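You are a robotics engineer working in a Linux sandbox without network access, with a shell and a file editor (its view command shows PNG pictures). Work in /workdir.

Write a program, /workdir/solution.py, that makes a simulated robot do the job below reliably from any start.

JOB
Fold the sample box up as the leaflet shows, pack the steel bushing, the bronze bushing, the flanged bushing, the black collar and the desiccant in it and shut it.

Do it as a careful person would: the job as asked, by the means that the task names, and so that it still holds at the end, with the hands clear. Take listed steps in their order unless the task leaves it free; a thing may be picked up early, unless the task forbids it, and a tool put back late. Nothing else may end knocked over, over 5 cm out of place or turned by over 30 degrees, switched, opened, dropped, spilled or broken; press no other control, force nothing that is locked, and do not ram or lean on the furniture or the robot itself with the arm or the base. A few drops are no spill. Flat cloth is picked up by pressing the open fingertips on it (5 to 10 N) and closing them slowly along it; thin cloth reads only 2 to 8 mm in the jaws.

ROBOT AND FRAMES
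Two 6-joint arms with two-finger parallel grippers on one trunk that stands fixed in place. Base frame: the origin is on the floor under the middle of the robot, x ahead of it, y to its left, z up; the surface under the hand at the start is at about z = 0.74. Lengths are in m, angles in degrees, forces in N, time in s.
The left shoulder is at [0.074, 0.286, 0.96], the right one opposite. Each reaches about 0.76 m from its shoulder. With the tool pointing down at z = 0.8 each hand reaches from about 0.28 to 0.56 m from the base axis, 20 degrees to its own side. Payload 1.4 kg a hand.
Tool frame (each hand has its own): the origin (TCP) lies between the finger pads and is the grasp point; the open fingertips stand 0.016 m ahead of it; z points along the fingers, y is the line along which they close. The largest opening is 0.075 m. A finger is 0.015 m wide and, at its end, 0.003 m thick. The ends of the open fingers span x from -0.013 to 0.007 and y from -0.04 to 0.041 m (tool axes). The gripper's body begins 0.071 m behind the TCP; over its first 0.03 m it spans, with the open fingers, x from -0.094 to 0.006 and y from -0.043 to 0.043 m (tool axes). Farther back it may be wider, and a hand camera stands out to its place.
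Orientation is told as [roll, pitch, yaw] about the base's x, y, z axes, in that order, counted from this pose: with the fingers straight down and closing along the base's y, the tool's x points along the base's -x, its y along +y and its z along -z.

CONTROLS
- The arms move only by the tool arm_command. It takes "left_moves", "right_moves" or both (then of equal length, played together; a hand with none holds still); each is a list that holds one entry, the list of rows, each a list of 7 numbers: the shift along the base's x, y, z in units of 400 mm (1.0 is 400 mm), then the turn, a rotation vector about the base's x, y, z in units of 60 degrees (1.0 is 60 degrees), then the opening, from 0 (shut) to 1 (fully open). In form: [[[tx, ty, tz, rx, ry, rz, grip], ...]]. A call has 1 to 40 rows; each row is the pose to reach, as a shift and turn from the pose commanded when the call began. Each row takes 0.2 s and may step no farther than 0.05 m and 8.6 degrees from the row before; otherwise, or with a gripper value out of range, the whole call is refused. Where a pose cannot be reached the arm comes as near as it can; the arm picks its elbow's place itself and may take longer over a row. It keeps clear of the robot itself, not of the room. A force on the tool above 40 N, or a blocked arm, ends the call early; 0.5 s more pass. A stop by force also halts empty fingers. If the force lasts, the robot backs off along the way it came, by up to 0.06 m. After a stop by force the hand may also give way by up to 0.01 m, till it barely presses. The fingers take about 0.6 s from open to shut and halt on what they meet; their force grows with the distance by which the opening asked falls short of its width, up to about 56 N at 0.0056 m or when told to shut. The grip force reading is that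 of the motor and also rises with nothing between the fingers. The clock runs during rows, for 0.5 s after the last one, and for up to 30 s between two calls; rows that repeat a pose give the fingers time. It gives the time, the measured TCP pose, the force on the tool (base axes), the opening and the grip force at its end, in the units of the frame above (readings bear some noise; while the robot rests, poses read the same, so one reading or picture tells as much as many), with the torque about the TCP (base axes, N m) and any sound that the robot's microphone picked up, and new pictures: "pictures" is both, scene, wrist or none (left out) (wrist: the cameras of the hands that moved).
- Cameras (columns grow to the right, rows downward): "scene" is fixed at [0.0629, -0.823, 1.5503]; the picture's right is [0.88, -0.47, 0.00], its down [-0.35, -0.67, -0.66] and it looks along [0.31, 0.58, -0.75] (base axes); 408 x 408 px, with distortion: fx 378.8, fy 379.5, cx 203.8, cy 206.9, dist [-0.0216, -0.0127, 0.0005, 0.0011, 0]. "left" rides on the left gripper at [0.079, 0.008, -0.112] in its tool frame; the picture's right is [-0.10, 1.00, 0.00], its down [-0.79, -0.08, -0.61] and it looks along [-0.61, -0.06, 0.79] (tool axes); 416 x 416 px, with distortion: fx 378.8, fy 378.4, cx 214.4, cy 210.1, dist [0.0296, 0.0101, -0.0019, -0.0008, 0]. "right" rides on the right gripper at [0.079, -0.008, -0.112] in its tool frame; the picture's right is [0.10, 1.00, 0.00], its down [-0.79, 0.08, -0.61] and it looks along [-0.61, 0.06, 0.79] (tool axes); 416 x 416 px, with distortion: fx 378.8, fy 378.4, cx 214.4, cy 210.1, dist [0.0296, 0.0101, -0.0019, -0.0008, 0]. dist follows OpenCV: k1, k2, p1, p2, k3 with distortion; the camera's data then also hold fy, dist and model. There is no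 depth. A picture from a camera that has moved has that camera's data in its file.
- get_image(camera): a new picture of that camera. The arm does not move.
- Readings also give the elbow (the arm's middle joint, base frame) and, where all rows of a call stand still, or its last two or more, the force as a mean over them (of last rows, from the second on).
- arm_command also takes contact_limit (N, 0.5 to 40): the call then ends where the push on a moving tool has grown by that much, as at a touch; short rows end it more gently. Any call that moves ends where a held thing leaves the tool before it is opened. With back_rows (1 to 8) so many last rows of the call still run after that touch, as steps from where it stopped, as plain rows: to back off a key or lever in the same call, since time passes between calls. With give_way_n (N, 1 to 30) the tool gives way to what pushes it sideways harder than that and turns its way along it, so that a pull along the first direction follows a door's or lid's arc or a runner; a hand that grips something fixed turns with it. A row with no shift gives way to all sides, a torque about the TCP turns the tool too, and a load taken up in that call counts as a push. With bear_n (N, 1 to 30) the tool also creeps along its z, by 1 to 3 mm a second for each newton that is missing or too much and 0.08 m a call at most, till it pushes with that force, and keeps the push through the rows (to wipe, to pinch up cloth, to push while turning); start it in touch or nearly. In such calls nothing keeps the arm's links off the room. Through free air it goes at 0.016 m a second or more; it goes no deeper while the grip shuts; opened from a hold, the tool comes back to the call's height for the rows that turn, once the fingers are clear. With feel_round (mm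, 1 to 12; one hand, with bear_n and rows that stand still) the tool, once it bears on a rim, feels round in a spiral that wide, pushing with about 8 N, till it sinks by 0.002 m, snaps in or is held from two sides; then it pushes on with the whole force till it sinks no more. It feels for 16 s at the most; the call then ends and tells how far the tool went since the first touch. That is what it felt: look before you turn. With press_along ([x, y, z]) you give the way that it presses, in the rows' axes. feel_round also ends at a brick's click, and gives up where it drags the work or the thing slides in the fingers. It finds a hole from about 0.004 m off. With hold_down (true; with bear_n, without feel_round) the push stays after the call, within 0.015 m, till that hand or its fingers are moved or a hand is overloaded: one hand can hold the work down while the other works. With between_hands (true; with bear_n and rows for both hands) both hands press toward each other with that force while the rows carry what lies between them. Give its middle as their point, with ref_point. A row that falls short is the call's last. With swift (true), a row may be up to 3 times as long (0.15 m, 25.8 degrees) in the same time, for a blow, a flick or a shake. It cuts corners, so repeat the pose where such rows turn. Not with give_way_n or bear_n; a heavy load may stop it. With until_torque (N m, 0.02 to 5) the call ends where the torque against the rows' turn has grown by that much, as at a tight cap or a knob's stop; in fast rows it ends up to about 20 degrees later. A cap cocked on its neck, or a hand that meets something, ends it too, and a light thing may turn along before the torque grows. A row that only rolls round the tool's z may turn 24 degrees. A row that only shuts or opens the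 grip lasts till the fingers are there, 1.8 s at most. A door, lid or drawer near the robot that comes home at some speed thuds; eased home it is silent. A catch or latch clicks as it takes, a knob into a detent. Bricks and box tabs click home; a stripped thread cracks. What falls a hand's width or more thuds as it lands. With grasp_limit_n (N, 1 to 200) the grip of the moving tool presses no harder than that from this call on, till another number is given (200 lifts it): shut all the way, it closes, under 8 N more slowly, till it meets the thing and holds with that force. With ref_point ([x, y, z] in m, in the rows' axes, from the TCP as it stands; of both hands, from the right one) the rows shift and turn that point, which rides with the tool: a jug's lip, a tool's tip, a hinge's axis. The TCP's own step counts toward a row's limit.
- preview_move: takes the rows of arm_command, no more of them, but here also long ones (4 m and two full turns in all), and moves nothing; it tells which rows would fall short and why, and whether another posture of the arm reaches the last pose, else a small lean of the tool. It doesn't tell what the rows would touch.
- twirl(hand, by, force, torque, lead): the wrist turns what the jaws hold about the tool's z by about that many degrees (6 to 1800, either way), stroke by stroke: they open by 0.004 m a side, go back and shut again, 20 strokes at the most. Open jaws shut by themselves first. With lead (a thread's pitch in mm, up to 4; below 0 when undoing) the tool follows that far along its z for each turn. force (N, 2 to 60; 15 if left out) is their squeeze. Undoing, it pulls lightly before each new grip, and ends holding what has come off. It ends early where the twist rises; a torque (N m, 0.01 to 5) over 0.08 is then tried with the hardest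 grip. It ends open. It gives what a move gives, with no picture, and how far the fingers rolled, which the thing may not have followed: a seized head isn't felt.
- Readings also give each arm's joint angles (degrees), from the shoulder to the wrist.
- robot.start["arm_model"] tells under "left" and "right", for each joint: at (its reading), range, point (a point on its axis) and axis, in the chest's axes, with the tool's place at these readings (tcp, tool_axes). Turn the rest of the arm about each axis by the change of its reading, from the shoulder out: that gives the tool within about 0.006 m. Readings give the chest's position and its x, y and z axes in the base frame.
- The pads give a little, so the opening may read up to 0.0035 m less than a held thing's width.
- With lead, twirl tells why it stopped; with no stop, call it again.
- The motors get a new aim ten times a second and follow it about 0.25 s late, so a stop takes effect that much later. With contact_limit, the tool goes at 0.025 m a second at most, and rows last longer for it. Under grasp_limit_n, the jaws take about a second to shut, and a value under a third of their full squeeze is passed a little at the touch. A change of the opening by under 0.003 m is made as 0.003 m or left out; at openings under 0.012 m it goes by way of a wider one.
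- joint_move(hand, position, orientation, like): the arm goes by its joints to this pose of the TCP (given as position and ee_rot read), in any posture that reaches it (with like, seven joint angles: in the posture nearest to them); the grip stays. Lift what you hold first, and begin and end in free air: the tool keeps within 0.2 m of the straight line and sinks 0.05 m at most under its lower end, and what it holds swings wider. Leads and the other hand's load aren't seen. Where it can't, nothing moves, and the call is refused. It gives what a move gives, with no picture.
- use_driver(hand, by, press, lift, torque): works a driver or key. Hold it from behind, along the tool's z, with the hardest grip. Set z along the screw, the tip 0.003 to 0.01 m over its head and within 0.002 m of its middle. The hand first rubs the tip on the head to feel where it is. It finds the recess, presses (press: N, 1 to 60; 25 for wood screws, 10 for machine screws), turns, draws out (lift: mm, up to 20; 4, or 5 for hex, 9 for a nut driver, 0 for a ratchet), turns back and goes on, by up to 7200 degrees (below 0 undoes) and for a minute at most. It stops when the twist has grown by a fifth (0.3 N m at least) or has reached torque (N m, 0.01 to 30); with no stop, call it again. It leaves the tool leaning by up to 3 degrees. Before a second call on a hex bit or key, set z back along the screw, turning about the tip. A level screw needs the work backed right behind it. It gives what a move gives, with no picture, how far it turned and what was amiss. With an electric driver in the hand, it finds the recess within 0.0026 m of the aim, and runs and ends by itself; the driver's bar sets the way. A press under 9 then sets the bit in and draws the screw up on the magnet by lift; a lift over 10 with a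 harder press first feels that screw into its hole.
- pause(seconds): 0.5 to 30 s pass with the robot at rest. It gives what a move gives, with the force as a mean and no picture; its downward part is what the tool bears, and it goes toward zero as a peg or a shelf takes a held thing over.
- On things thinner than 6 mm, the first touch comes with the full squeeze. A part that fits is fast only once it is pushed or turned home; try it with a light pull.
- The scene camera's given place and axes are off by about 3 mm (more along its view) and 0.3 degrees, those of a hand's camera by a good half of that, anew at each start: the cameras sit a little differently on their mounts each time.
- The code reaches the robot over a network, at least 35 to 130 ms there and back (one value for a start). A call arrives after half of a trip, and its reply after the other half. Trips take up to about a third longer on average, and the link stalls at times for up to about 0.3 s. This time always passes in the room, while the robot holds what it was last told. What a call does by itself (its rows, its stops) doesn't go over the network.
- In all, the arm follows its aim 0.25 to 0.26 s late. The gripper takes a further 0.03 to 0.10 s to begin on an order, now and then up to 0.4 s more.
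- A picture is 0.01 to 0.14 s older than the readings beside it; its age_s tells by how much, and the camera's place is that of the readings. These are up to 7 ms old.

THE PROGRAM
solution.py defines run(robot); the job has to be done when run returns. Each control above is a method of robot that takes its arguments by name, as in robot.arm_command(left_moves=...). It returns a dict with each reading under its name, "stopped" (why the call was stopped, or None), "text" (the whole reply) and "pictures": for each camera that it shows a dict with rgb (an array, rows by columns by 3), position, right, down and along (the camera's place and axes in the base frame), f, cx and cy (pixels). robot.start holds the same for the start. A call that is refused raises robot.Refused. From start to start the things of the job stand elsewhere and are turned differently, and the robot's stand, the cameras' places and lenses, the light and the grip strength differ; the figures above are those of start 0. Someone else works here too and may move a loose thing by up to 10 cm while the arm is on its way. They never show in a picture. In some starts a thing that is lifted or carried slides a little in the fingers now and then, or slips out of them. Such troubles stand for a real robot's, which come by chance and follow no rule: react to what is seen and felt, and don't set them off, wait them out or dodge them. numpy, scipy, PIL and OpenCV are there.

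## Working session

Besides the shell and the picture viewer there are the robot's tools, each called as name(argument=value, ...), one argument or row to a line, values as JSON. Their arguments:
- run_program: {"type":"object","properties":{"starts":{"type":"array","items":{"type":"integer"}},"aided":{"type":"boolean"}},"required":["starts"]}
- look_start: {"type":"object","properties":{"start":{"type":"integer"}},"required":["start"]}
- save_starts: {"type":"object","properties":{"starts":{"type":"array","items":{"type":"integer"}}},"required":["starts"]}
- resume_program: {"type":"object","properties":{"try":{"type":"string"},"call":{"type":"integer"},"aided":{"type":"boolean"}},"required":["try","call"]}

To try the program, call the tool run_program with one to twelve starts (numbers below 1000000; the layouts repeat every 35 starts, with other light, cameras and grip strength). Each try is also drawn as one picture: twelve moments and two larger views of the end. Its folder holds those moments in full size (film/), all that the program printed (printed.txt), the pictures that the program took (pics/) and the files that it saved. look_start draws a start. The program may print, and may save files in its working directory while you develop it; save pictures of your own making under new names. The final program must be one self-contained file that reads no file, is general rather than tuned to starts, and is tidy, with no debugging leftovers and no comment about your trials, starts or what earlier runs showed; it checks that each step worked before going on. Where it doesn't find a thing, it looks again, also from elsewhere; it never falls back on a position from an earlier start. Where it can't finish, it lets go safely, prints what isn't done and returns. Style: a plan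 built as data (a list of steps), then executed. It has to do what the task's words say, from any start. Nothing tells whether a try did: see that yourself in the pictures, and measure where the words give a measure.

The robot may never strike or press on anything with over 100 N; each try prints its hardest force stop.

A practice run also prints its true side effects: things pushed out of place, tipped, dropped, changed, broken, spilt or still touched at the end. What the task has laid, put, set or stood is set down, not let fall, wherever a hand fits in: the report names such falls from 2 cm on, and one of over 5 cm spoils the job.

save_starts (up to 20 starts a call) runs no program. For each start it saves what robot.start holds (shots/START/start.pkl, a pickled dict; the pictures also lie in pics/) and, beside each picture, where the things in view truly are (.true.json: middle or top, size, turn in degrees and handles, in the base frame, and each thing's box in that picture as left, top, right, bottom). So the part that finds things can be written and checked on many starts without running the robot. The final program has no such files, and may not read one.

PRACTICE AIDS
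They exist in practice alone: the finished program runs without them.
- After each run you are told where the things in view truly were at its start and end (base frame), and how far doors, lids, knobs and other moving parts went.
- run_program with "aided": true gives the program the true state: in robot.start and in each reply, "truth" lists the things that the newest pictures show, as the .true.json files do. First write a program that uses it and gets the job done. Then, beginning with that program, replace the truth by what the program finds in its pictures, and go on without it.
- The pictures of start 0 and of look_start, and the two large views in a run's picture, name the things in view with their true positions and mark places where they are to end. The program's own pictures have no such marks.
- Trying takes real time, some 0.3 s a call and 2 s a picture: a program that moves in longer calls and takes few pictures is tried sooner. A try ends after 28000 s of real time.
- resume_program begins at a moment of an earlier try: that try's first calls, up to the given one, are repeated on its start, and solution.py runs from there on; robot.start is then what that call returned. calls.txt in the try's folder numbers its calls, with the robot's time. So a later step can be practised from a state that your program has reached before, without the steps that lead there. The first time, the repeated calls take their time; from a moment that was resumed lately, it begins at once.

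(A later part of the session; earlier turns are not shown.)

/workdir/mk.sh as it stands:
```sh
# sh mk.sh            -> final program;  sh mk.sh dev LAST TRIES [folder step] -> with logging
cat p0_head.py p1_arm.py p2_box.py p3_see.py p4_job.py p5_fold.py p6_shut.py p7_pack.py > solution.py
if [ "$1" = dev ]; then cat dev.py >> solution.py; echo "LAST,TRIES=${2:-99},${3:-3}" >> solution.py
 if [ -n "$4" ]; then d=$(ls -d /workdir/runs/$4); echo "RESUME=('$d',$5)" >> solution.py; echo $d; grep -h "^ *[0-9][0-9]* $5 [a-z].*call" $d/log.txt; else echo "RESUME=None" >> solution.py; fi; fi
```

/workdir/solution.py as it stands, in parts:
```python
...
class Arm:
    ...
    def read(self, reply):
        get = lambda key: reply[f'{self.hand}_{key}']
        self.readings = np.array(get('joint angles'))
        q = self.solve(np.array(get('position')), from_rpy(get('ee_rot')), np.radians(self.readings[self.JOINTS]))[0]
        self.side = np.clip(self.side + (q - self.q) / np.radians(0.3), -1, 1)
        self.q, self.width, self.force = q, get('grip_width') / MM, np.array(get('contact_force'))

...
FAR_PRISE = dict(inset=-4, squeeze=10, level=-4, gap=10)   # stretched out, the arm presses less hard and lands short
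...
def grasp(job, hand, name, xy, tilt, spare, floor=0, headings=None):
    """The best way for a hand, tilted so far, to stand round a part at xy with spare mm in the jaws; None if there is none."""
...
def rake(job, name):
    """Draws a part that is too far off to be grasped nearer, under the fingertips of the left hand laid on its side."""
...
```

```bash
cd /workdir && cut -c1-140 runs/107_start78/log.txt; grep rake runs/107_start78/trace.txt | cut -c1-90;  sh mk.sh dev 24 3 100_start26 24
```

```text
2710 22 pack the flanged bushing call 987 
2721   part#0 l flang 6,0 moved 17
2746   part#1 l flang 0,0 moved 9
2750   part#2 l flang 4,0 moved 4
2770   part#3 l flang -2,-2 moved 2
2780   part#4 r flang 1,0 moved 4
2800   part#5 r flang 0,-2 moved 3
2801 23 end call 1034
992 2730 l rake:1683/travel:306 [288 296  33] w0.0 g41 [-8  5  2] |394 -233 -4.1 0| fr=89 
993 2731 l rake:1683/travel:306 [292 294  39] w0.0 g42 [-6  5  1] |394 -233 -4.1 0| fr=89 
994 2734 l rake:1684/bear:275 [285 295  16] w0.0 g42 [-8  4  7] |394 -233 -4.1 0| fr=89 to
995 2738 l pack:1735/rake:1685 [248 310  62] w0.0 g42 [ 6 -2 -3] |394 -233 -4.1 0| fr=89 t
/workdir/runs/100_start26
3906 24 pack the desiccant call 1372 
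```

resume_program(
  try="100_start26",
  call=1372,
  aided=true,
)

```text
start 26: the program ran to its end; ended at 3968 s after 38 calls; force stops 1, the hardest at 40 N; side effects: none; picture: runs/108_start26/film.png
truly, at the start (base frame, m): sample box middle [0.453, -0.253, 0.741], turned 166.0 degrees; steel bushing middle [0.442, -0.012, 0.75], turned 172.0 degrees; sample box inside top [0.453, -0.255, 0.743], turned 166.0 degrees; bronze bushing middle [0.574, 0.244, 0.75], turned -103.0 degrees; flanged bushing middle [0.581, 0.028, 0.75], turned -70.0 degrees; black collar middle [0.4, 0.155, 0.748], turned -16.0 degrees; desiccant middle [0.262, 0.206, 0.75], turned -16.0 degrees; sample box right front ear middle [0.363, -0.12, 0.741], turned to -0.0 degrees (shut 90.0, open 0.0); sample box right side middle [0.336, -0.224, 0.741], turned to 0.0 degrees (shut 90.0, open 0.0); sample box front wall middle [0.478, -0.151, 0.741], turned to -0.0 degrees (shut 90.0, open 0.0); sample box wall top middle [0.485, -0.125, 0.741], turned to -0.0 degrees (shut 90.0, open 0.0); sample box right back ear middle [0.311, -0.326, 0.741], turned to 0.0 degrees (shut 90.0, open 0.0); sample box inner wall middle [0.491, -0.1, 0.741], turned to 0.0 degrees (shut 90.0, open 0.0); sample box back wall middle [0.427, -0.356, 0.741], turned to -0.0 degrees (shut 90.0, open 0.0); sample box right lid wing middle [0.296, -0.429, 0.741], turned to 0.0 degrees (shut 90.0, open 0.0); sample box left front ear middle [0.595, -0.178, 0.741], turned to -0.0 degrees (shut 90.0, open 0.0)
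truly, at the end (base frame, m): sample box middle [0.419, -0.237, 0.741], turned 178.0 degrees; steel bushing middle [0.425, -0.215, 0.753], turned 134.0 degrees; sample box inside top [0.419, -0.239, 0.743], turned 178.0 degrees; bronze bushing middle [0.476, -0.216, 0.753], turned 80.0 degrees; flanged bushing middle [0.445, -0.273, 0.753], turned -149.0 degrees; black collar middle [0.381, -0.269, 0.751], turned -57.0 degrees; desiccant middle [0.372, -0.213, 0.753], turned -82.0 degrees; sample box right side middle [0.323, -0.234, 0.765], turned to 89.6 degrees (shut 90.0, open 0.0); sample box right front ear middle [0.355, -0.156, 0.765], turned to 89.6 degrees (shut 90.0, open 0.0); sample box wall top middle [0.422, -0.159, 0.788], turned to 93.6 degrees (shut 90.0, open 0.0); sample box inner wall middle [0.422, -0.163, 0.765], turned to 85.5 degrees (shut 90.0, open 0.0); sample box front wall middle [0.422, -0.155, 0.765], turned to 89.4 degrees (shut 90.0, open 0.0); sample box right back ear middle [0.346, -0.315, 0.765], turned to 84.5 degrees (shut 90.0, open 0.0); sample box back wall middle [0.416, -0.339, 0.754], turned to 32.6 degrees (shut 90.0, open 0.0); sample box left side middle [0.516, -0.241, 0.765], turned to 89.6 degrees (shut 90.0, open 0.0); sample box left back ear middle [0.487, -0.32, 0.765], turned to 84.5 degrees (shut 90.0, open 0.0)
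truly, parts that move: sample box right front ear turns from 90 (shut) to 0 (open) degrees: -0 at the start, -20.6 to 138.9 on the way, 89.6 at the end; sample box right side turns from 90 (shut) to 0 (open) degrees: 0 at the start, 0 to 143.4 on the way, 89.6 at the end; sample box front wall turns from 90 (shut) to 0 (open) degrees: -0 at the start, -0.3 to 90.5 on the way, 89.4 at the end; sample box wall top turns from 90 (shut) to 0 (open) degrees: -0 at the start, -0 to 127 on the way, 93.6 at the end; sample box right back ear turns from 90 (shut) to 0 (open) degrees: 0 at the start, -20.5 to 138.3 on the way, 84.5 at the end; sample box inner wall turns from 90 (shut) to 0 (open) degrees: 0 at the start, -0.9 to 109.2 on the way, 85.5 at the end; sample box back wall turns from 90 (shut) to 0 (open) degrees: -0 at the start, -1 to 35.4 on the way, 32.6 at the end; sample box right lid wing turns from 90 (shut) to 0 (open) degrees: 0 at the start, 0 to 143.7 on the way, 84.8 at the end
t3968 cpu2 |419 -237 -2.1 0| fr=89 top=94 in=86 bk=33 lid=6 fl=76 ns=90 nfe=90 nbe=84 nw=85 fs=90 ffe=90 fbe=84 fw=86
```

```bash
cd /workdir && cut -c1-140 runs/108_start26/log.txt;  sh mk.sh dev 18 3 100_start29 18
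```

```text
3908 24 pack the desiccant call 1373 
3916   part#0 l desic -3,0 moved 4
3937   part#1 l desic 0,-1 moved 2
3948   part#2 r desic 0,0 moved 1
3966   part#3 r desic 0,0 moved 6
3968 25 end call 1410
/workdir/runs/100_start29
2504 18 raise the back wall call 884 
```

resume_program(
  try="100_start29",
  call=884,
  aided=true,
)

```text
start 29: the program ran to its end; ended at 2569 s after 26 calls; force stops 0; side effects: none; picture: runs/109_start29/film.png
truly, at the start (base frame, m): sample box middle [0.478, -0.142, 0.741], turned 159.0 degrees; steel bushing middle [0.539, 0.106, 0.75], turned 32.0 degrees; sample box inside top [0.478, -0.143, 0.743], turned 159.0 degrees; bronze bushing middle [0.657, 0.13, 0.75], turned -37.0 degrees; flanged bushing middle [0.602, 0.25, 0.75], turned 27.0 degrees; black collar middle [0.485, 0.251, 0.748], turned -150.0 degrees; desiccant middle [0.371, 0.139, 0.75], turned -85.0 degrees; sample box right side middle [0.366, -0.098, 0.741], turned to 0.0 degrees (shut 90.0, open 0.0); sample box right back ear middle [0.328, -0.196, 0.741], turned to 0.0 degrees (shut 90.0, open 0.0); sample box right front ear middle [0.405, 0.002, 0.741], turned to -0.0 degrees (shut 90.0, open 0.0); sample box back wall middle [0.44, -0.24, 0.741], turned to -0.0 degrees (shut 90.0, open 0.0); sample box right lid wing middle [0.3, -0.296, 0.741], turned to 0.0 degrees (shut 90.0, open 0.0); sample box front wall middle [0.516, -0.043, 0.741], turned to -0.0 degrees (shut 90.0, open 0.0); sample box wall top middle [0.526, -0.018, 0.741], turned to -0.0 degrees (shut 90.0, open 0.0); sample box inner wall middle [0.536, 0.006, 0.741], turned to 0.0 degrees (shut 90.0, open 0.0); sample box lid middle [0.404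, -0.333, 0.741], turned to -0.0 degrees (shut 90.0, open 0.0)
truly, at the end (base frame, m): sample box middle [0.403, -0.232, 0.741], turned 177.0 degrees; steel bushing middle [0.539, 0.106, 0.75], turned 32.0 degrees; sample box inside top [0.403, -0.233, 0.743], turned 177.0 degrees; bronze bushing middle [0.657, 0.13, 0.75], turned -37.0 degrees; flanged bushing middle [0.602, 0.25, 0.75], turned 27.0 degrees; black collar middle [0.485, 0.251, 0.748], turned -150.0 degrees; desiccant middle [0.371, 0.139, 0.75], turned -85.0 degrees; sample box lid middle [0.393, -0.409, 0.819], turned to 3.3 degrees (shut 90.0, open 0.0); sample box back wall middle [0.397, -0.332, 0.756], turned to 36.9 degrees (shut 90.0, open 0.0); sample box left back ear middle [0.469, -0.316, 0.765], turned to 84.2 degrees (shut 90.0, open 0.0); sample box left lid wing middle [0.487, -0.405, 0.835], turned to 83.8 degrees (shut 90.0, open 0.0); sample box right back ear middle [0.328, -0.308, 0.765], turned to 84.2 degrees (shut 90.0, open 0.0); sample box right lid wing middle [0.3, -0.394, 0.835], turned to 85.9 degrees (shut 90.0, open 0.0); sample box lid flap middle [0.39, -0.458, 0.886], turned to 77.3 degrees (shut 90.0, open 0.0); sample box left side middle [0.5, -0.237, 0.765], turned to 88.9 degrees (shut 90.0, open 0.0); sample box right side middle [0.306, -0.226, 0.765], turned to 88.9 degrees (shut 90.0, open 0.0)
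truly, parts that move: sample box right side turns from 90 (shut) to 0 (open) degrees: 0 at the start, 0 to 89 on the way, 88.9 at the end; sample box right back ear turns from 90 (shut) to 0 (open) degrees: 0 at the start, 0 to 88.8 on the way, 84.2 at the end; sample box right front ear turns from 90 (shut) to 0 (open) degrees: -0 at the start, -0 to -0 on the way, -0 at the end; sample box back wall turns from 90 (shut) to 0 (open) degrees: -0 at the start, -0.8 to 80.2 on the way, 36.9 at the end; sample box right lid wing turns from 90 (shut) to 0 (open) degrees: 0 at the start, 0 to 86.4 on the way, 85.9 at the end; sample box front wall turns from 90 (shut) to 0 (open) degrees: -0 at the start, -0 to -0 on the way, -0 at the end; sample box wall top turns from 90 (shut) to 0 (open) degrees: -0 at the start, -0 to 86.4 on the way, 84.4 at the end; sample box inner wall turns from 90 (shut) to 0 (open) degrees: 0 at the start, 0 to 94.7 on the way, 94.7 at the end
t2569 cpu1 |403 -232 -3.3 0| fr=89 top=84 in=95 bk=37 lid=3 fl=77 ns=89 nfe=90 nbe=84 nw=86 fs=89 ffe=90 fbe=84 fw=84
```

```bash
cd /workdir && cut -c1-140 runs/109_start29/log.txt; grep raise_back runs/109_start29/trace.txt | sed 's/ \(ns\|fs\|nfe\|ffe\|nbe\|fbe\|fr\|top\|in\|nw\|fl\)=[-0-9]*//g; s/  */ /g' | cut -c1-120
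```

```text
2505 18 raise the back wall call 885 
2510   see#0 r1 mis0.01  d-3,-3,-0.3
2567   see#1 r2 mis0.01  d-3,-3,0.3 at 402,-231,-3 top=87~4/84? in=93~4/95? bk=38~1/37 lid=2~2/3
2569 19 end call 910
889 2511 r raise_back:1503/arrive:983 [ 90 -210 69] w45.2 g0 [ 4 -2 -1] |402 -231 -1.5 0| fw=84
895 2526 r raise_back:1505 [ 86 -181 30] w45.4 g0 [-1 0 3] |402 -231 -1.4 0| fw=84
896 2526 r raise_back:1505 [ 87 -181 30] w45.4 g0 [-2 0 3] |402 -231 -1.4 0| fw=84
899 2534 r raise_back:1513 [ 86 -62 99] w3.4 g40 [ 0 -7 4] |404 -231 -1.7 0| bk=80 lid=9 fw=109
901 2548 r raise_back:1515 [ 87 -138 94] w3.4 g39 [ 5 -2 1] |403 -233 -3.2 0| bk=43 lid=3 fw=108
902 2549 r raise_back:1516/jaws:326 [ 93 -132 93] w30.4 g0 [ 4 0 -1] |403 -233 -3.2 0| bk=37 lid=3 fw=84
903 2550 r raise_back:1517 [ 98 -120 141] w44.5 g0 [ 0 0 -1] |403 -233 -3.2 0| bk=37 lid=3 fw=84
904 2553 l raise_back:1519 [-134 157 95] w0.0 g0 [ 2 -3 -1] |403 -232 -3.3 0| bk=37 lid=3 fw=84
```

```bash
cd /workdir
sh mk.sh dev 99 3 && python -c "import ast;ast.parse(open('solution.py').read())"
```

```text
(no output)
```

run_program(
  starts=[31,32,35,38,42,54,60,68,69,44],
  aided=true,
)

```text
start 31: the program ran to its end; ended at 3396 s after 1558 calls; force stops 1, the hardest at 40 N; side effects: none; picture: runs/110_start31/film.png
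truly, at the start (base frame, m): sample box middle [0.414, -0.119, 0.741], turned 148.0 degrees; steel bushing middle [0.407, 0.137, 0.75], turned -97.0 degrees; sample box inside top [0.413, -0.12, 0.743], turned 148.0 degrees; bronze bushing middle [0.654, 0.118, 0.75], turned -25.0 degrees; flanged bushing middle [0.502, 0.284, 0.75], turned -65.0 degrees; black collar middle [0.49, 0.194, 0.748], turned 87.0 degrees; desiccant middle [0.381, 0.206, 0.75], turned -153.0 degrees; sample box right side middle [0.311, -0.056, 0.741], turned to 0.0 degrees (shut 90.0, open 0.0); sample box right back ear middle [0.257, -0.145, 0.741], turned to 0.0 degrees (shut 90.0, open 0.0); sample box right front ear middle [0.368, 0.036, 0.741], turned to -0.0 degrees (shut 90.0, open 0.0); sample box back wall middle [0.359, -0.208, 0.741], turned to -0.0 degrees (shut 90.0, open 0.0); sample box right lid wing middle [0.211, -0.238, 0.741], turned to 0.0 degrees (shut 90.0, open 0.0); sample box front wall middle [0.469, -0.029, 0.741], turned to -0.0 degrees (shut 90.0, open 0.0); sample box wall top middle [0.483, -0.006, 0.741], turned to -0.0 degrees (shut 90.0, open 0.0); sample box inner wall middle [0.497, 0.016, 0.741], turned to -0.0 degrees (shut 90.0, open 0.0); sample box lid middle [0.306, -0.293, 0.741], turned to -0.0 degrees (shut 90.0, open 0.0)
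truly, at the end (base frame, m): sample box middle [0.397, -0.227, 0.741], turned 180.0 degrees; steel bushing middle [0.389, -0.204, 0.753], turned -135.0 degrees; sample box inside top [0.397, -0.229, 0.743], turned 180.0 degrees; bronze bushing middle [0.451, -0.2, 0.753], turned -97.0 degrees; flanged bushing middle [0.429, -0.259, 0.753], turned -138.0 degrees; black collar middle [0.365, -0.254, 0.751], turned 26.0 degrees; desiccant middle [0.364, -0.063, 0.75], turned 174.0 degrees; sample box right lid wing middle [0.302, -0.396, 0.835], turned to 84.0 degrees (shut 90.0, open 0.0); sample box lid flap middle [0.396, -0.456, 0.884], turned to 77.4 degrees (shut 90.0, open 0.0); sample box lid middle [0.396, -0.405, 0.819], turned to -0.1 degrees (shut 90.0, open 0.0); sample box right back ear middle [0.326, -0.307, 0.765], turned to 84.7 degrees (shut 90.0, open 0.0); sample box left lid wing middle [0.489, -0.397, 0.835], turned to 86.1 degrees (shut 90.0, open 0.0); sample box back wall middle [0.397, -0.327, 0.756], turned to 38.8 degrees (shut 90.0, open 0.0); sample box right side middle [0.3, -0.226, 0.765], turned to 89.1 degrees (shut 90.0, open 0.0); sample box left back ear middle [0.467, -0.308, 0.765], turned to 84.7 degrees (shut 90.0, open 0.0); sample box left side middle [0.494, -0.228, 0.765], turned to 89.1 degrees (shut 90.0, open 0.0)
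truly, parts that move: sample box right side turns from 90 (shut) to 0 (open) degrees: 0 at the start, 0 to 144.2 on the way, 89.1 at the end; sample box right back ear turns from 90 (shut) to 0 (open) degrees: 0 at the start, -22.7 to 139 on the way, 84.7 at the end; sample box right front ear turns from 90 (shut) to 0 (open) degrees: -0 at the start, -22.7 to 140 on the way, 89.6 at the end; sample box back wall turns from 90 (shut) to 0 (open) degrees: -0 at the start, -0.6 to 84.3 on the way, 38.8 at the end; sample box right lid wing turns from 90 (shut) to 0 (open) degrees: 0 at the start, 0 to 141.5 on the way, 84 at the end; sample box front wall turns from 90 (shut) to 0 (open) degrees: -0 at the start, -0.3 to 90.5 on the way, 89.4 at the end; sample box wall top turns from 90 (shut) to 0 (open) degrees: -0 at the start, -0.1 to 89.6 on the way, 87.3 at the end; sample box inner wall turns from 90 (shut) to 0 (open) degrees: -0 at the start, -1.1 to 120 on the way, 91.8 at the end
24: stopped in row 1 (left hand): the force on the tool passed its limit at 40 N (the readings
24: the desiccant does not get into the box
24: the desiccant does not get into the box
FAILED 24 pack the desiccant
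t3396 cpu102 |397 -227 -0.5 0| fr=89 top=87 in=92 bk=39 fl=77 ns=89 nfe=90 nbe=85 nw=84 fs=89 ffe=90 fbe=85 fw=86

start 32: the program ran to its end; ended at 3433 s after 1278 calls; force stops 1, the hardest at 40 N; side effects: none; picture: runs/110_start32/film.png
truly, at the start (base frame, m): sample box middle [0.382, -0.256, 0.741], turned -172.0 degrees; steel bushing middle [0.268, 0.098, 0.75], turned -40.0 degrees; sample box inside top [0.382, -0.257, 0.743], turned -172.0 degrees; bronze bushing middle [0.516, 0.017, 0.75], turned -110.0 degrees; flanged bushing middle [0.572, 0.117, 0.75], turned 25.0 degrees; black collar middle [0.588, -0.007, 0.748], turned 123.0 degrees; desiccant middle [0.315, 0.185, 0.75], turned 156.0 degrees; sample box front wall middle [0.367, -0.151, 0.741], turned to -0.0 degrees (shut 90.0, open 0.0); sample box wall top middle [0.364, -0.125, 0.741], turned to -0.0 degrees (shut 90.0, open 0.0); sample box inner wall middle [0.36, -0.099, 0.741], turned to 0.0 degrees (shut 90.0, open 0.0); sample box right front ear middle [0.248, -0.166, 0.741], turned to -0.0 degrees (shut 90.0, open 0.0); sample box right side middle [0.263, -0.272, 0.741], turned to 0.0 degrees (shut 90.0, open 0.0); sample box left front ear middle [0.486, -0.133, 0.741], turned to -0.0 degrees (shut 90.0, open 0.0); sample box left side middle [0.501, -0.24, 0.741], turned to 0.0 degrees (shut 90.0, open 0.0); sample box back wall middle [0.396, -0.36, 0.741], turned to -0.0 degrees (shut 90.0, open 0.0); sample box right back ear middle [0.277, -0.376, 0.741], turned to 0.0 degrees (shut 90.0, open 0.0)
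truly, at the end (base frame, m): sample box middle [0.372, -0.241, 0.742], turned -177.0 degrees; steel bushing middle [0.268, 0.098, 0.75], turned -40.0 degrees; sample box inside top [0.372, -0.243, 0.743], turned -177.0 degrees; desiccant middle [0.315, 0.185, 0.75], turned 156.0 degrees; sample box right lid wing middle [0.291, -0.454, 0.759], turned to 85.7 degrees (shut 90.0, open 0.0); sample box right back ear middle [0.306, -0.327, 0.765], turned to 80.8 degrees (shut 90.0, open 0.0); sample box lid middle [0.384, -0.446, 0.741], turned to 0.0 degrees (shut 90.0, open 0.0); sample box back wall middle [0.378, -0.346, 0.742], turned to -0.0 degrees (shut 90.0, open 0.0); sample box lid flap middle [0.388, -0.526, 0.76], turned to 77.7 degrees (shut 90.0, open 0.0); sample box right side middle [0.276, -0.247, 0.765], turned to 89.8 degrees (shut 90.0, open 0.0); sample box left back ear middle [0.447, -0.32, 0.765], turned to 79.9 degrees (shut 90.0, open 0.0); sample box left lid wing middle [0.494, -0.443, 0.742], turned to 0.1 degrees (shut 90.0, open 0.0); sample box left side middle [0.469, -0.236, 0.765], turned to 89.8 degrees (shut 90.0, open 0.0); sample box wall top middle [0.368, -0.163, 0.788], turned to 94.9 degrees (shut 90.0, open 0.0); sample box inner wall middle [0.368, -0.166, 0.765], turned to 84.2 degrees (shut 90.0, open 0.0)
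truly, parts that move: sample box front wall turns from 90 (shut) to 0 (open) degrees: -0 at the start, -0.4 to 90.7 on the way, 89.4 at the end; sample box wall top turns from 90 (shut) to 0 (open) degrees: -0 at the start, -0.1 to 128.4 on the way, 94.9 at the end; sample box inner wall turns from 90 (shut) to 0 (open) degrees: 0 at the start, -0.6 to 108.6 on the way, 84.2 at the end; sample box right front ear turns from 90 (shut) to 0 (open) degrees: -0 at the start, -27.9 to 139.3 on the way, 89.6 at the end; sample box right side turns from 90 (shut) to 0 (open) degrees: 0 at the start, 0 to 146.3 on the way, 89.8 at the end; sample box left front ear turns from 90 (shut) to 0 (open) degrees: -0 at the start, -11.4 to 139 on the way, 89.6 at the end; sample box left side turns from 90 (shut) to 0 (open) degrees: 0 at the start, 0 to 141.5 on the way, 89.8 at the end; sample box back wall turns from 90 (shut) to 0 (open) degrees: -0 at the start, -0.9 to 0.2 on the way, -0 at the end
17: the far wing does not stay up
17: the far wing does not stay up
17: the far wing does not stay up
FAILED 17 fold up the far wing
t3433 cpu92 |372 -241 3.3 0| fr=89 top=95 in=84 fl=78 ns=90 nfe=90 nbe=81 nw=86 fs=90 ffe=90 fbe=80

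start 35: the program ran to its end; ended at 1837 s after 724 calls; force stops 0; side effects: none; picture: runs/110_start35/film.png
truly, at the start (base frame, m): sample box middle [0.381, -0.292, 0.741], turned 169.0 degrees; steel bushing middle [0.461, 0.037, 0.75], turned -98.0 degrees; sample box inside top [0.381, -0.293, 0.743], turned 169.0 degrees; bronze bushing middle [0.49, -0.059, 0.75], turned 61.0 degrees; flanged bushing middle [0.338, 0.009, 0.75], turned -151.0 degrees; black collar middle [0.26, 0.018, 0.748], turned 171.0 degrees; desiccant middle [0.666, -0.082, 0.75], turned -46.0 degrees; sample box right front ear middle [0.285, -0.163, 0.741], turned to -0.0 degrees (shut 90.0, open 0.0); sample box right side middle [0.264, -0.268, 0.741], turned to 0.0 degrees (shut 90.0, open 0.0); sample box front wall middle [0.402, -0.189, 0.741], turned to -0.0 degrees (shut 90.0, open 0.0); sample box wall top middle [0.407, -0.162, 0.741], turned to -0.0 degrees (shut 90.0, open 0.0); sample box inner wall middle [0.412, -0.136, 0.741], turned to 0.0 degrees (shut 90.0, open 0.0); sample box right back ear middle [0.243, -0.371, 0.741], turned to 0.0 degrees (shut 90.0, open 0.0); sample box back wall middle [0.361, -0.395, 0.741], turned to -0.0 degrees (shut 90.0, open 0.0); sample box left front ear middle [0.52, -0.21, 0.741], turned to -0.0 degrees (shut 90.0, open 0.0); sample box left side middle [0.499, -0.315, 0.741], turned to 0.0 degrees (shut 90.0, open 0.0)
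truly, at the end (base frame, m): sample box middle [0.383, -0.292, 0.741], turned -178.0 degrees; steel bushing middle [0.461, 0.037, 0.75], turned -98.0 degrees; sample box inside top [0.383, -0.294, 0.743], turned -178.0 degrees; bronze bushing middle [0.32, 0.163, 0.75], turned 72.0 degrees; flanged bushing middle [0.338, 0.009, 0.75], turned -151.0 degrees; black collar middle [0.26, 0.018, 0.748], turned 171.0 degrees; desiccant middle [0.666, -0.082, 0.75], turned -46.0 degrees; sample box right back ear middle [0.266, -0.401, 0.742], turned to 0.2 degrees (shut 90.0, open 0.0); sample box right lid wing middle [0.28, -0.504, 0.742], turned to 0.1 degrees (shut 90.0, open 0.0); sample box back wall middle [0.386, -0.397, 0.742], turned to 0.0 degrees (shut 90.0, open 0.0); sample box lid middle [0.389, -0.497, 0.742], turned to -0.0 degrees (shut 90.0, open 0.0); sample box right side middle [0.263, -0.296, 0.742], turned to 0.4 degrees (shut 90.0, open 0.0); sample box lid flap middle [0.392, -0.593, 0.741], turned to 0.0 degrees (shut 90.0, open 0.0); sample box left back ear middle [0.506, -0.393, 0.742], turned to 1.1 degrees (shut 90.0, open 0.0); sample box left lid wing middle [0.5, -0.497, 0.742], turned to 0.1 degrees (shut 90.0, open 0.0); sample box right front ear middle [0.259, -0.189, 0.742], turned to 0.2 degrees (shut 90.0, open 0.0)
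truly, parts that move: sample box right front ear turns from 90 (shut) to 0 (open) degrees: -0 at the start, -0 to 0.3 on the way, 0.2 at the end; sample box right side turns from 90 (shut) to 0 (open) degrees: 0 at the start, 0 to 0.4 on the way, 0.4 at the end; sample box front wall turns from 90 (shut) to 0 (open) degrees: -0 at the start, -0 to 0.3 on the way, 0.2 at the end; sample box wall top turns from 90 (shut) to 0 (open) degrees: -0 at the start, -0.1 to -0 on the way, -0.1 at the end; sample box inner wall turns from 90 (shut) to 0 (open) degrees: 0 at the start, 0 to 0 on the way, -0 at the end; sample box right back ear turns from 90 (shut) to 0 (open) degrees: 0 at the start, 0 to 0.2 on the way, 0.2 at the end; sample box back wall turns from 90 (shut) to 0 (open) degrees: -0 at the start, -0 to 0.1 on the way, 0 at the end; sample box left front ear turns from 90 (shut) to 0 (open) degrees: -0 at the start, -0 to 1.1 on the way, 0.9 at the end
6: the far side does not stay up
6: the far side does not stay up
6: the far side does not stay up
FAILED 6 fold up the far side
t1837 cpu56 |383 -292 1.6 0|

start 38: the program ran to its end; ended at 2671 s after 1018 calls; force stops 0; side effects: none; picture: runs/110_start38/film.png
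truly, at the start (base frame, m): sample box middle [0.475, -0.254, 0.741], turned -177.0 degrees; steel bushing middle [0.459, 0.195, 0.75], turned -119.0 degrees; sample box inside top [0.475, -0.256, 0.743], turned -177.0 degrees; bronze bushing middle [0.541, 0.221, 0.75], turned 93.0 degrees; flanged bushing middle [0.418, 0.116, 0.75], turned -21.0 degrees; black collar middle [0.676, -0.057, 0.748], turned -53.0 degrees; desiccant middle [0.6, 0.054, 0.75], turned -130.0 degrees; sample box right front ear middle [0.35, -0.152, 0.741], turned to -0.0 degrees (shut 90.0, open 0.0); sample box right side middle [0.355, -0.26, 0.741], turned to 0.0 degrees (shut 90.0, open 0.0); sample box wall top middle [0.469, -0.122, 0.741], turned to -0.0 degrees (shut 90.0, open 0.0); sample box inner wall middle [0.468, -0.096, 0.741], turned to 0.0 degrees (shut 90.0, open 0.0); sample box front wall middle [0.47, -0.149, 0.741], turned to -0.0 degrees (shut 90.0, open 0.0); sample box right back ear middle [0.36, -0.364, 0.741], turned to 0.0 degrees (shut 90.0, open 0.0); sample box left front ear middle [0.59, -0.141, 0.741], turned to -0.0 degrees (shut 90.0, open 0.0); sample box back wall middle [0.48, -0.359, 0.741], turned to -0.0 degrees (shut 90.0, open 0.0); sample box left side middle [0.595, -0.248, 0.741], turned to 0.0 degrees (shut 90.0, open 0.0)
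truly, at the end (base frame, m): sample box middle [0.398, -0.234, 0.741], turned 176.0 degrees; flanged bushing middle [0.423, -0.268, 0.753], turned -89.0 degrees; black collar middle [0.371, -0.264, 0.751], turned -95.0 degrees; desiccant middle [0.352, -0.204, 0.753], turned 163.0 degrees; sample box right back ear middle [0.323, -0.308, 0.765], turned to 89.6 degrees (shut 90.0, open 0.0); sample box back wall middle [0.393, -0.316, 0.765], turned to 89.7 degrees (shut 90.0, open 0.0); sample box right lid wing middle [0.306, -0.231, 0.767], turned to 87.7 degrees (shut 90.0, open 0.0); sample box lid middle [0.398, -0.24, 0.785], turned to 92.7 degrees (shut 90.0, open 0.0); sample box right side middle [0.302, -0.228, 0.765], turned to 89.5 degrees (shut 90.0, open 0.0); sample box left back ear middle [0.463, -0.318, 0.765], turned to 89.6 degrees (shut 90.0, open 0.0); sample box left lid wing middle [0.491, -0.244, 0.767], turned to 87.7 degrees (shut 90.0, open 0.0); sample box left side middle [0.495, -0.241, 0.765], turned to 89.5 degrees (shut 90.0, open 0.0); sample box wall top middle [0.404, -0.156, 0.788], turned to 90.6 degrees (shut 90.0, open 0.0); sample box lid flap middle [0.403, -0.164, 0.763], turned to 87.4 degrees (shut 90.0, open 0.0); sample box inner wall middle [0.404, -0.16, 0.765], turned to 88.5 degrees (shut 90.0, open 0.0); sample box front wall middle [0.404, -0.153, 0.765], turned to 89.4 degrees (shut 90.0, open 0.0)
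truly, parts that move: sample box right front ear turns from 90 (shut) to 0 (open) degrees: -0 at the start, -18.3 to 139.4 on the way, 89.6 at the end; sample box right side turns from 90 (shut) to 0 (open) degrees: 0 at the start, 0 to 142.5 on the way, 89.5 at the end; sample box wall top turns from 90 (shut) to 0 (open) degrees: -0 at the start, -0.1 to 91.8 on the way, 90.6 at the end; sample box inner wall turns from 90 (shut) to 0 (open) degrees: 0 at the start, -1.3 to 109.9 on the way, 88.5 at the end; sample box front wall turns from 90 (shut) to 0 (open) degrees: -0 at the start, -0.3 to 90 on the way, 89.4 at the end; sample box right back ear turns from 90 (shut) to 0 (open) degrees: 0 at the start, -18.3 to 138.8 on the way, 89.6 at the end; sample box left front ear turns from 90 (shut) to 0 (open) degrees: -0 at the start, -11 to 138.8 on the way, 89.6 at the end; sample box back wall turns from 90 (shut) to 0 (open) degrees: -0 at the start, -1.1 to 90.4 on the way, 89.7 at the end
t2671 cpu78 |398 -234 -3.9 0| fr=89 top=91 in=88 bk=90 lid=93 fl=87 ns=90 nfe=90 nbe=90 nw=88 fs=90 ffe=90 fbe=90 fw=88

start 42: the program ran to its end; ended at 2796 s after 1076 calls; force stops 1, the hardest at 40 N; side effects: none; picture: runs/110_start42/film.png
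truly, at the start (base frame, m): sample box middle [0.472, -0.131, 0.741], turned -143.0 degrees; steel bushing middle [0.686, 0.183, 0.75], turned -14.0 degrees; sample box inside top [0.473, -0.133, 0.743], turned -143.0 degrees; bronze bushing middle [0.404, 0.323, 0.75], turned -47.0 degrees; flanged bushing middle [0.463, 0.151, 0.75], turned -43.0 degrees; black collar middle [0.547, 0.161, 0.748], turned -155.0 degrees; desiccant middle [0.485, 0.25, 0.75], turned 16.0 degrees; sample box right front ear middle [0.312, -0.118, 0.741], turned to -0.0 degrees (shut 90.0, open 0.0); sample box inner wall middle [0.377, -0.005, 0.741], turned to 0.0 degrees (shut 90.0, open 0.0); sample box wall top middle [0.392, -0.026, 0.741], turned to -0.0 degrees (shut 90.0, open 0.0); sample box front wall middle [0.409, -0.047, 0.741], turned to -0.0 degrees (shut 90.0, open 0.0); sample box right side middle [0.376, -0.204, 0.741], turned to 0.0 degrees (shut 90.0, open 0.0); sample box left front ear middle [0.503, 0.027, 0.741], turned to -0.0 degrees (shut 90.0, open 0.0); sample box right back ear middle [0.44, -0.287, 0.741], turned to 0.0 degrees (shut 90.0, open 0.0); sample box back wall middle [0.536, -0.215, 0.741], turned to -0.0 degrees (shut 90.0, open 0.0); sample box left side middle [0.568, -0.059, 0.741], turned to 0.0 degrees (shut 90.0, open 0.0)
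truly, at the end (base frame, m): sample box middle [0.388, -0.226, 0.741], turned 177.0 degrees; steel bushing middle [0.393, -0.199, 0.753], turned -96.0 degrees; bronze bushing middle [0.443, -0.206, 0.753], turned -146.0 degrees; flanged bushing middle [0.411, -0.256, 0.753], turned -129.0 degrees; desiccant middle [0.343, -0.198, 0.753], turned -69.0 degrees; sample box right back ear middle [0.313, -0.299, 0.765], turned to 91.9 degrees (shut 90.0, open 0.0); sample box back wall middle [0.383, -0.308, 0.765], turned to 89.2 degrees (shut 90.0, open 0.0); sample box lid middle [0.388, -0.232, 0.785], turned to 93.3 degrees (shut 90.0, open 0.0); sample box right lid wing middle [0.295, -0.224, 0.767], turned to 87.8 degrees (shut 90.0, open 0.0); sample box right side middle [0.292, -0.221, 0.765], turned to 89.6 degrees (shut 90.0, open 0.0); sample box left side middle [0.485, -0.232, 0.765], turned to 89.6 degrees (shut 90.0, open 0.0); sample box wall top middle [0.393, -0.148, 0.789], turned to 81.9 degrees (shut 90.0, open 0.0); sample box inner wall middle [0.393, -0.152, 0.766], turned to 97.2 degrees (shut 90.0, open 0.0); sample box front wall middle [0.393, -0.145, 0.765], turned to 89.4 degrees (shut 90.0, open 0.0)
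truly, parts that move: sample box right front ear turns from 90 (shut) to 0 (open) degrees: -0 at the start, -22.2 to 139.6 on the way, 89.6 at the end; sample box inner wall turns from 90 (shut) to 0 (open) degrees: 0 at the start, -0.6 to 122.6 on the way, 97.2 at the end; sample box wall top turns from 90 (shut) to 0 (open) degrees: -0 at the start, -0.1 to 82 on the way, 81.9 at the end; sample box front wall turns from 90 (shut) to 0 (open) degrees: -0 at the start, -1.1 to 90.6 on the way, 89.4 at the end; sample box right side turns from 90 (shut) to 0 (open) degrees: 0 at the start, 0 to 144 on the way, 89.6 at the end; sample box left front ear turns from 90 (shut) to 0 (open) degrees: -0 at the start, -12.3 to 131.7 on the way, 89.8 at the end; sample box right back ear turns from 90 (shut) to 0 (open) degrees: 0 at the start, -22.1 to 138.9 on the way, 91.9 at the end; sample box back wall turns from 90 (shut) to 0 (open) degrees: -0 at the start, -0.7 to 90.5 on the way, 89.2 at the end
t2796 cpu77 |388 -226 -3.4 0| fr=89 top=82 in=97 bk=89 lid=93 fl=87 ns=90 nfe=90 nbe=92 nw=88 fs=90 ffe=90 fbe=92 fw=88

start 54: the program ran to its end; ended at 2600 s after 996 calls; force stops 1, the hardest at 40 N; side effects: none; picture: runs/110_start54/film.png
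truly, at the start (base frame, m): sample box middle [0.468, -0.227, 0.741], turned 177.0 degrees; steel bushing middle [0.631, -0.086, 0.75], turned -84.0 degrees; sample box inside top [0.468, -0.229, 0.743], turned 177.0 degrees; bronze bushing middle [0.466, 0.159, 0.75], turned 41.0 degrees; flanged bushing middle [0.53, -0.014, 0.75], turned -91.0 degrees; black collar middle [0.419, 0.027, 0.748], turned -126.0 degrees; desiccant middle [0.701, 0.061, 0.75], turned -10.0 degrees; sample box right side middle [0.348, -0.221, 0.741], turned to 0.0 degrees (shut 90.0, open 0.0); sample box right front ear middle [0.354, -0.114, 0.741], turned to -0.0 degrees (shut 90.0, open 0.0); sample box right back ear middle [0.343, -0.326, 0.741], turned to 0.0 degrees (shut 90.0, open 0.0); sample box front wall middle [0.473, -0.122, 0.741], turned to -0.0 degrees (shut 90.0, open 0.0); sample box wall top middle [0.475, -0.095, 0.741], turned to -0.0 degrees (shut 90.0, open 0.0); sample box inner wall middle [0.476, -0.069, 0.741], turned to 0.0 degrees (shut 90.0, open 0.0); sample box back wall middle [0.463, -0.332, 0.741], turned to -0.0 degrees (shut 90.0, open 0.0); sample box right lid wing middle [0.347, -0.43, 0.741], turned to 0.0 degrees (shut 90.0, open 0.0); sample box lid middle [0.457, -0.432, 0.741], turned to 0.0 degrees (shut 90.0, open 0.0)
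truly, at the end (base frame, m): sample box middle [0.396, -0.229, 0.741], turned 180.0 degrees; desiccant middle [0.347, -0.205, 0.753], turned -78.0 degrees; sample box right back ear middle [0.325, -0.308, 0.765], turned to 89.5 degrees (shut 90.0, open 0.0); sample box back wall middle [0.396, -0.312, 0.765], turned to 88.7 degrees (shut 90.0, open 0.0); sample box right lid wing middle [0.303, -0.233, 0.767], turned to 87.7 degrees (shut 90.0, open 0.0); sample box right side middle [0.299, -0.229, 0.765], turned to 89.5 degrees (shut 90.0, open 0.0); sample box lid middle [0.396, -0.235, 0.785], turned to 93.7 degrees (shut 90.0, open 0.0); sample box left back ear middle [0.466, -0.308, 0.765], turned to 89.5 degrees (shut 90.0, open 0.0); sample box left lid wing middle [0.488, -0.233, 0.767], turned to 87.7 degrees (shut 90.0, open 0.0); sample box wall top middle [0.396, -0.151, 0.788], turned to 91.2 degrees (shut 90.0, open 0.0); sample box left side middle [0.492, -0.229, 0.765], turned to 89.5 degrees (shut 90.0, open 0.0); sample box inner wall middle [0.396, -0.155, 0.765], turned to 88.0 degrees (shut 90.0, open 0.0); sample box front wall middle [0.396, -0.148, 0.765], turned to 89.4 degrees (shut 90.0, open 0.0)
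truly, parts that move: sample box right side turns from 90 (shut) to 0 (open) degrees: 0 at the start, 0 to 143.8 on the way, 89.5 at the end; sample box right front ear turns from 90 (shut) to 0 (open) degrees: -0 at the start, -21.8 to 138.3 on the way, 89.6 at the end; sample box right back ear turns from 90 (shut) to 0 (open) degrees: 0 at the start, -21.8 to 138.9 on the way, 89.5 at the end; sample box front wall turns from 90 (shut) to 0 (open) degrees: -0 at the start, -0.7 to 90.7 on the way, 89.4 at the end; sample box wall top turns from 90 (shut) to 0 (open) degrees: -0 at the start, -0.1 to 96.9 on the way, 91.2 at the end; sample box inner wall turns from 90 (shut) to 0 (open) degrees: 0 at the start, -0.5 to 109.3 on the way, 88 at the end; sample box back wall turns from 90 (shut) to 0 (open) degrees: -0 at the start, -0.4 to 90.3 on the way, 88.7 at the end; sample box right lid wing turns from 90 (shut) to 0 (open) degrees: 0 at the start, 0 to 140.6 on the way, 87.7 at the end
20: stopped in row 1 (right hand): the force on the tool passed its limit at 40 N (the reading
t2599 cpu89 |396 -229 -0.0 0| fr=89 top=91 in=88 bk=89 lid=94 fl=86 ns=90 nfe=90 nbe=90 nw=88 fs=90 ffe=90 fbe=90 fw=88

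start 60: the program ran to its end; ended at 2742 s after 1049 calls; force stops 1, the hardest at 40 N; side effects: none; picture: runs/110_start60/film.png
truly, at the start (base frame, m): sample box middle [0.498, -0.005, 0.741], turned -158.0 degrees; steel bushing middle [0.541, 0.197, 0.75], turned 109.0 degrees; sample box inside top [0.499, -0.006, 0.743], turned -158.0 degrees; flanged bushing middle [0.415, 0.259, 0.75], turned -87.0 degrees; black collar middle [0.684, 0.044, 0.748], turned 101.0 degrees; desiccant middle [0.496, 0.269, 0.75], turned 180.0 degrees; sample box right lid wing middle [0.473, -0.239, 0.741], turned to 0.0 degrees (shut 90.0, open 0.0); sample box lid flap middle [0.61, -0.284, 0.741], turned to 0.0 degrees (shut 90.0, open 0.0); sample box right back ear middle [0.426, -0.146, 0.741], turned to 0.0 degrees (shut 90.0, open 0.0); sample box lid middle [0.575, -0.195, 0.741], turned to 0.0 degrees (shut 90.0, open 0.0); sample box back wall middle [0.537, -0.103, 0.741], turned to -0.0 degrees (shut 90.0, open 0.0)
truly, at the end (base frame, m): sample box middle [0.388, -0.22, 0.741], turned 178.0 degrees; steel bushing middle [0.388, -0.194, 0.753], turned -22.0 degrees; bronze bushing middle [0.439, -0.198, 0.753], turned 63.0 degrees; flanged bushing middle [0.41, -0.253, 0.753], turned 173.0 degrees; desiccant middle [0.337, -0.19, 0.753], turned 92.0 degrees; sample box right back ear middle [0.315, -0.295, 0.765], turned to 90.1 degrees (shut 90.0, open 0.0); sample box back wall middle [0.385, -0.302, 0.765], turned to 88.3 degrees (shut 90.0, open 0.0); sample box lid middle [0.387, -0.226, 0.785], turned to 94.2 degrees (shut 90.0, open 0.0); sample box right lid wing middle [0.295, -0.221, 0.767], turned to 87.7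 degrees (shut 90.0, open 0.0); sample box right side middle [0.291, -0.216, 0.765], turned to 89.6 degrees (shut 90.0, open 0.0); sample box left side middle [0.484, -0.223, 0.765], turned to 89.6 degrees (shut 90.0, open 0.0); sample box wall top middle [0.391, -0.141, 0.789], turned to 82.2 degrees (shut 90.0, open 0.0); sample box inner wall middle [0.39, -0.145, 0.766], turned to 96.9 degrees (shut 90.0, open 0.0); sample box front wall middle [0.391, -0.138, 0.765], turned to 89.4 degrees (shut 90.0, open 0.0)
truly, parts that move: sample box right lid wing turns from 90 (shut) to 0 (open) degrees: 0 at the start, 0 to 142.5 on the way, 87.7 at the end; sample box lid flap turns from 90 (shut) to 0 (open) degrees: 0 at the start, 0 to 131.5 on the way, 85.7 at the end; sample box right back ear turns from 90 (shut) to 0 (open) degrees: 0 at the start, -22.1 to 138.5 on the way, 90.1 at the end; sample box lid turns from 90 (shut) to 0 (open) degrees: 0 at the start, -0.6 to 94.2 on the way, 94.2 at the end; sample box back wall turns from 90 (shut) to 0 (open) degrees: -0 at the start, -0.8 to 90.5 on the way, 88.3 at the end; sample box inner wall turns from 90 (shut) to 0 (open) degrees: 0 at the start, -0.1 to 122.8 on the way, 96.9 at the end; sample box wall top turns from 90 (shut) to 0 (open) degrees: -0 at the start, -0.1 to 82.3 on the way, 82.2 at the end; sample box right front ear turns from 90 (shut) to 0 (open) degrees: -0 at the start, -8 to 139.7 on the way, 89.8 at the end
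t2741 cpu75 |388 -220 -2.1 0| fr=89 top=82 in=97 bk=88 lid=94 fl=86 ns=90 nfe=90 nbe=90 nw=88 fs=90 ffe=90 fbe=90 fw=88

start 68: the program ran to its end; ended at 3139 s after 1463 calls; force stops 0; side effects: none; picture: runs/110_start68/film.png
truly, at the start (base frame, m): sample box middle [0.369, -0.282, 0.741], turned 175.0 degrees; steel bushing middle [0.371, 0.169, 0.75], turned 85.0 degrees; sample box inside top [0.369, -0.284, 0.743], turned 175.0 degrees; bronze bushing middle [0.411, -0.073, 0.75], turned -29.0 degrees; flanged bushing middle [0.502, 0.06, 0.75], turned -174.0 degrees; black collar middle [0.305, -0.048, 0.748], turned 125.0 degrees; desiccant middle [0.392, 0.085, 0.75], turned -80.0 degrees; sample box front wall middle [0.378, -0.177, 0.741], turned to -0.0 degrees (shut 90.0, open 0.0); sample box right side middle [0.249, -0.271, 0.741], turned to 0.0 degrees (shut 90.0, open 0.0); sample box wall top middle [0.381, -0.151, 0.741], turned to -0.0 degrees (shut 90.0, open 0.0); sample box back wall middle [0.359, -0.387, 0.741], turned to -0.0 degrees (shut 90.0, open 0.0); sample box left side middle [0.488, -0.293, 0.741], turned to 0.0 degrees (shut 90.0, open 0.0); sample box right front ear middle [0.259, -0.164, 0.741], turned to -0.0 degrees (shut 90.0, open 0.0); sample box inner wall middle [0.383, -0.124, 0.741], turned to 0.0 degrees (shut 90.0, open 0.0); sample box left front ear middle [0.498, -0.186, 0.741], turned to -0.0 degrees (shut 90.0, open 0.0); sample box right back ear middle [0.24, -0.376, 0.741], turned to 0.0 degrees (shut 90.0, open 0.0)
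truly, at the end (base frame, m): sample box middle [0.409, -0.228, 0.741], turned -179.0 degrees; steel bushing middle [0.397, -0.206, 0.753], turned 44.0 degrees; sample box inside top [0.409, -0.229, 0.743], turned -179.0 degrees; bronze bushing middle [0.462, -0.202, 0.753], turned -160.0 degrees; flanged bushing middle [0.432, -0.258, 0.753], turned 147.0 degrees; black collar middle [0.373, -0.26, 0.751], turned 106.0 degrees; desiccant middle [0.357, -0.053, 0.75], turned -98.0 degrees; sample box right lid wing middle [0.319, -0.401, 0.832], turned to 84.5 degrees (shut 90.0, open 0.0); sample box lid flap middle [0.414, -0.458, 0.882], turned to 77.6 degrees (shut 90.0, open 0.0); sample box lid middle [0.413, -0.407, 0.817], turned to 4.1 degrees (shut 90.0, open 0.0); sample box right back ear middle [0.34, -0.31, 0.765], turned to 85.1 degrees (shut 90.0, open 0.0); sample box left lid wing middle [0.506, -0.396, 0.833], turned to 86.4 degrees (shut 90.0, open 0.0); sample box back wall middle [0.411, -0.329, 0.755], turned to 34.9 degrees (shut 90.0, open 0.0); sample box right side middle [0.312, -0.23, 0.765], turned to 89.8 degrees (shut 90.0, open 0.0); sample box left back ear middle [0.481, -0.307, 0.765], turned to 85.0 degrees (shut 90.0, open 0.0); sample box wall top middle [0.407, -0.149, 0.788], turned to 94.8 degrees (shut 90.0, open 0.0)
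truly, parts that move: sample box front wall turns from 90 (shut) to 0 (open) degrees: -0 at the start, -0.2 to 90.6 on the way, 89.4 at the end; sample box right side turns from 90 (shut) to 0 (open) degrees: 0 at the start, 0 to 144.3 on the way, 89.8 at the end; sample box wall top turns from 90 (shut) to 0 (open) degrees: -0 at the start, -0.1 to 127.3 on the way, 94.8 at the end; sample box back wall turns from 90 (shut) to 0 (open) degrees: -0 at the start, -0.3 to 36.7 on the way, 34.9 at the end; sample box left side turns from 90 (shut) to 0 (open) degrees: 0 at the start, 0 to 147.2 on the way, 89.8 at the end; sample box right front ear turns from 90 (shut) to 0 (open) degrees: -0 at the start, -23.1 to 139.8 on the way, 89.6 at the end; sample box inner wall turns from 90 (shut) to 0 (open) degrees: 0 at the start, -1.2 to 110.7 on the way, 84.3 at the end; sample box left front ear turns from 90 (shut) to 0 (open) degrees: -0 at the start, -26.9 to 142.3 on the way, 89.6 at the end
24: the desiccant does not get into the box
24: the desiccant does not get into the box
24: the desiccant does not get into the box
FAILED 24 pack the desiccant
t3139 cpu81 |409 -228 1.5 0| fr=89 top=95 in=84 bk=35 lid=4 fl=78 ns=90 nfe=90 nbe=85 nw=84 fs=90 ffe=90 fbe=85 fw=86

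start 69: the program ran to its end; ended at 2361 s after 872 calls; force stops 0; side effects: none; picture: runs/110_start69/film.png
truly, at the start (base frame, m): sample box middle [0.407, -0.271, 0.741], turned -170.0 degrees; steel bushing middle [0.327, -0.066, 0.75], turned -66.0 degrees; sample box inside top [0.407, -0.273, 0.743], turned -170.0 degrees; bronze bushing middle [0.478, 0.116, 0.75], turned 13.0 degrees; flanged bushing middle [0.53, 0.003, 0.75], turned 57.0 degrees; black collar middle [0.578, -0.077, 0.748], turned 94.0 degrees; desiccant middle [0.665, 0.015, 0.75], turned 141.0 degrees; sample box right side middle [0.289, -0.291, 0.741], turned to 0.0 degrees (shut 90.0, open 0.0); sample box right front ear middle [0.271, -0.185, 0.741], turned to -0.0 degrees (shut 90.0, open 0.0); sample box front wall middle [0.39, -0.167, 0.741], turned to -0.0 degrees (shut 90.0, open 0.0); sample box wall top middle [0.385, -0.141, 0.741], turned to -0.0 degrees (shut 90.0, open 0.0); sample box right back ear middle [0.306, -0.394, 0.741], turned to 0.0 degrees (shut 90.0, open 0.0); sample box inner wall middle [0.381, -0.115, 0.741], turned to 0.0 degrees (shut 90.0, open 0.0); sample box back wall middle [0.425, -0.375, 0.741], turned to -0.0 degrees (shut 90.0, open 0.0); sample box left side middle [0.526, -0.251, 0.741], turned to 0.0 degrees (shut 90.0, open 0.0); sample box left front ear middle [0.508, -0.145, 0.741], turned to -0.0 degrees (shut 90.0, open 0.0)
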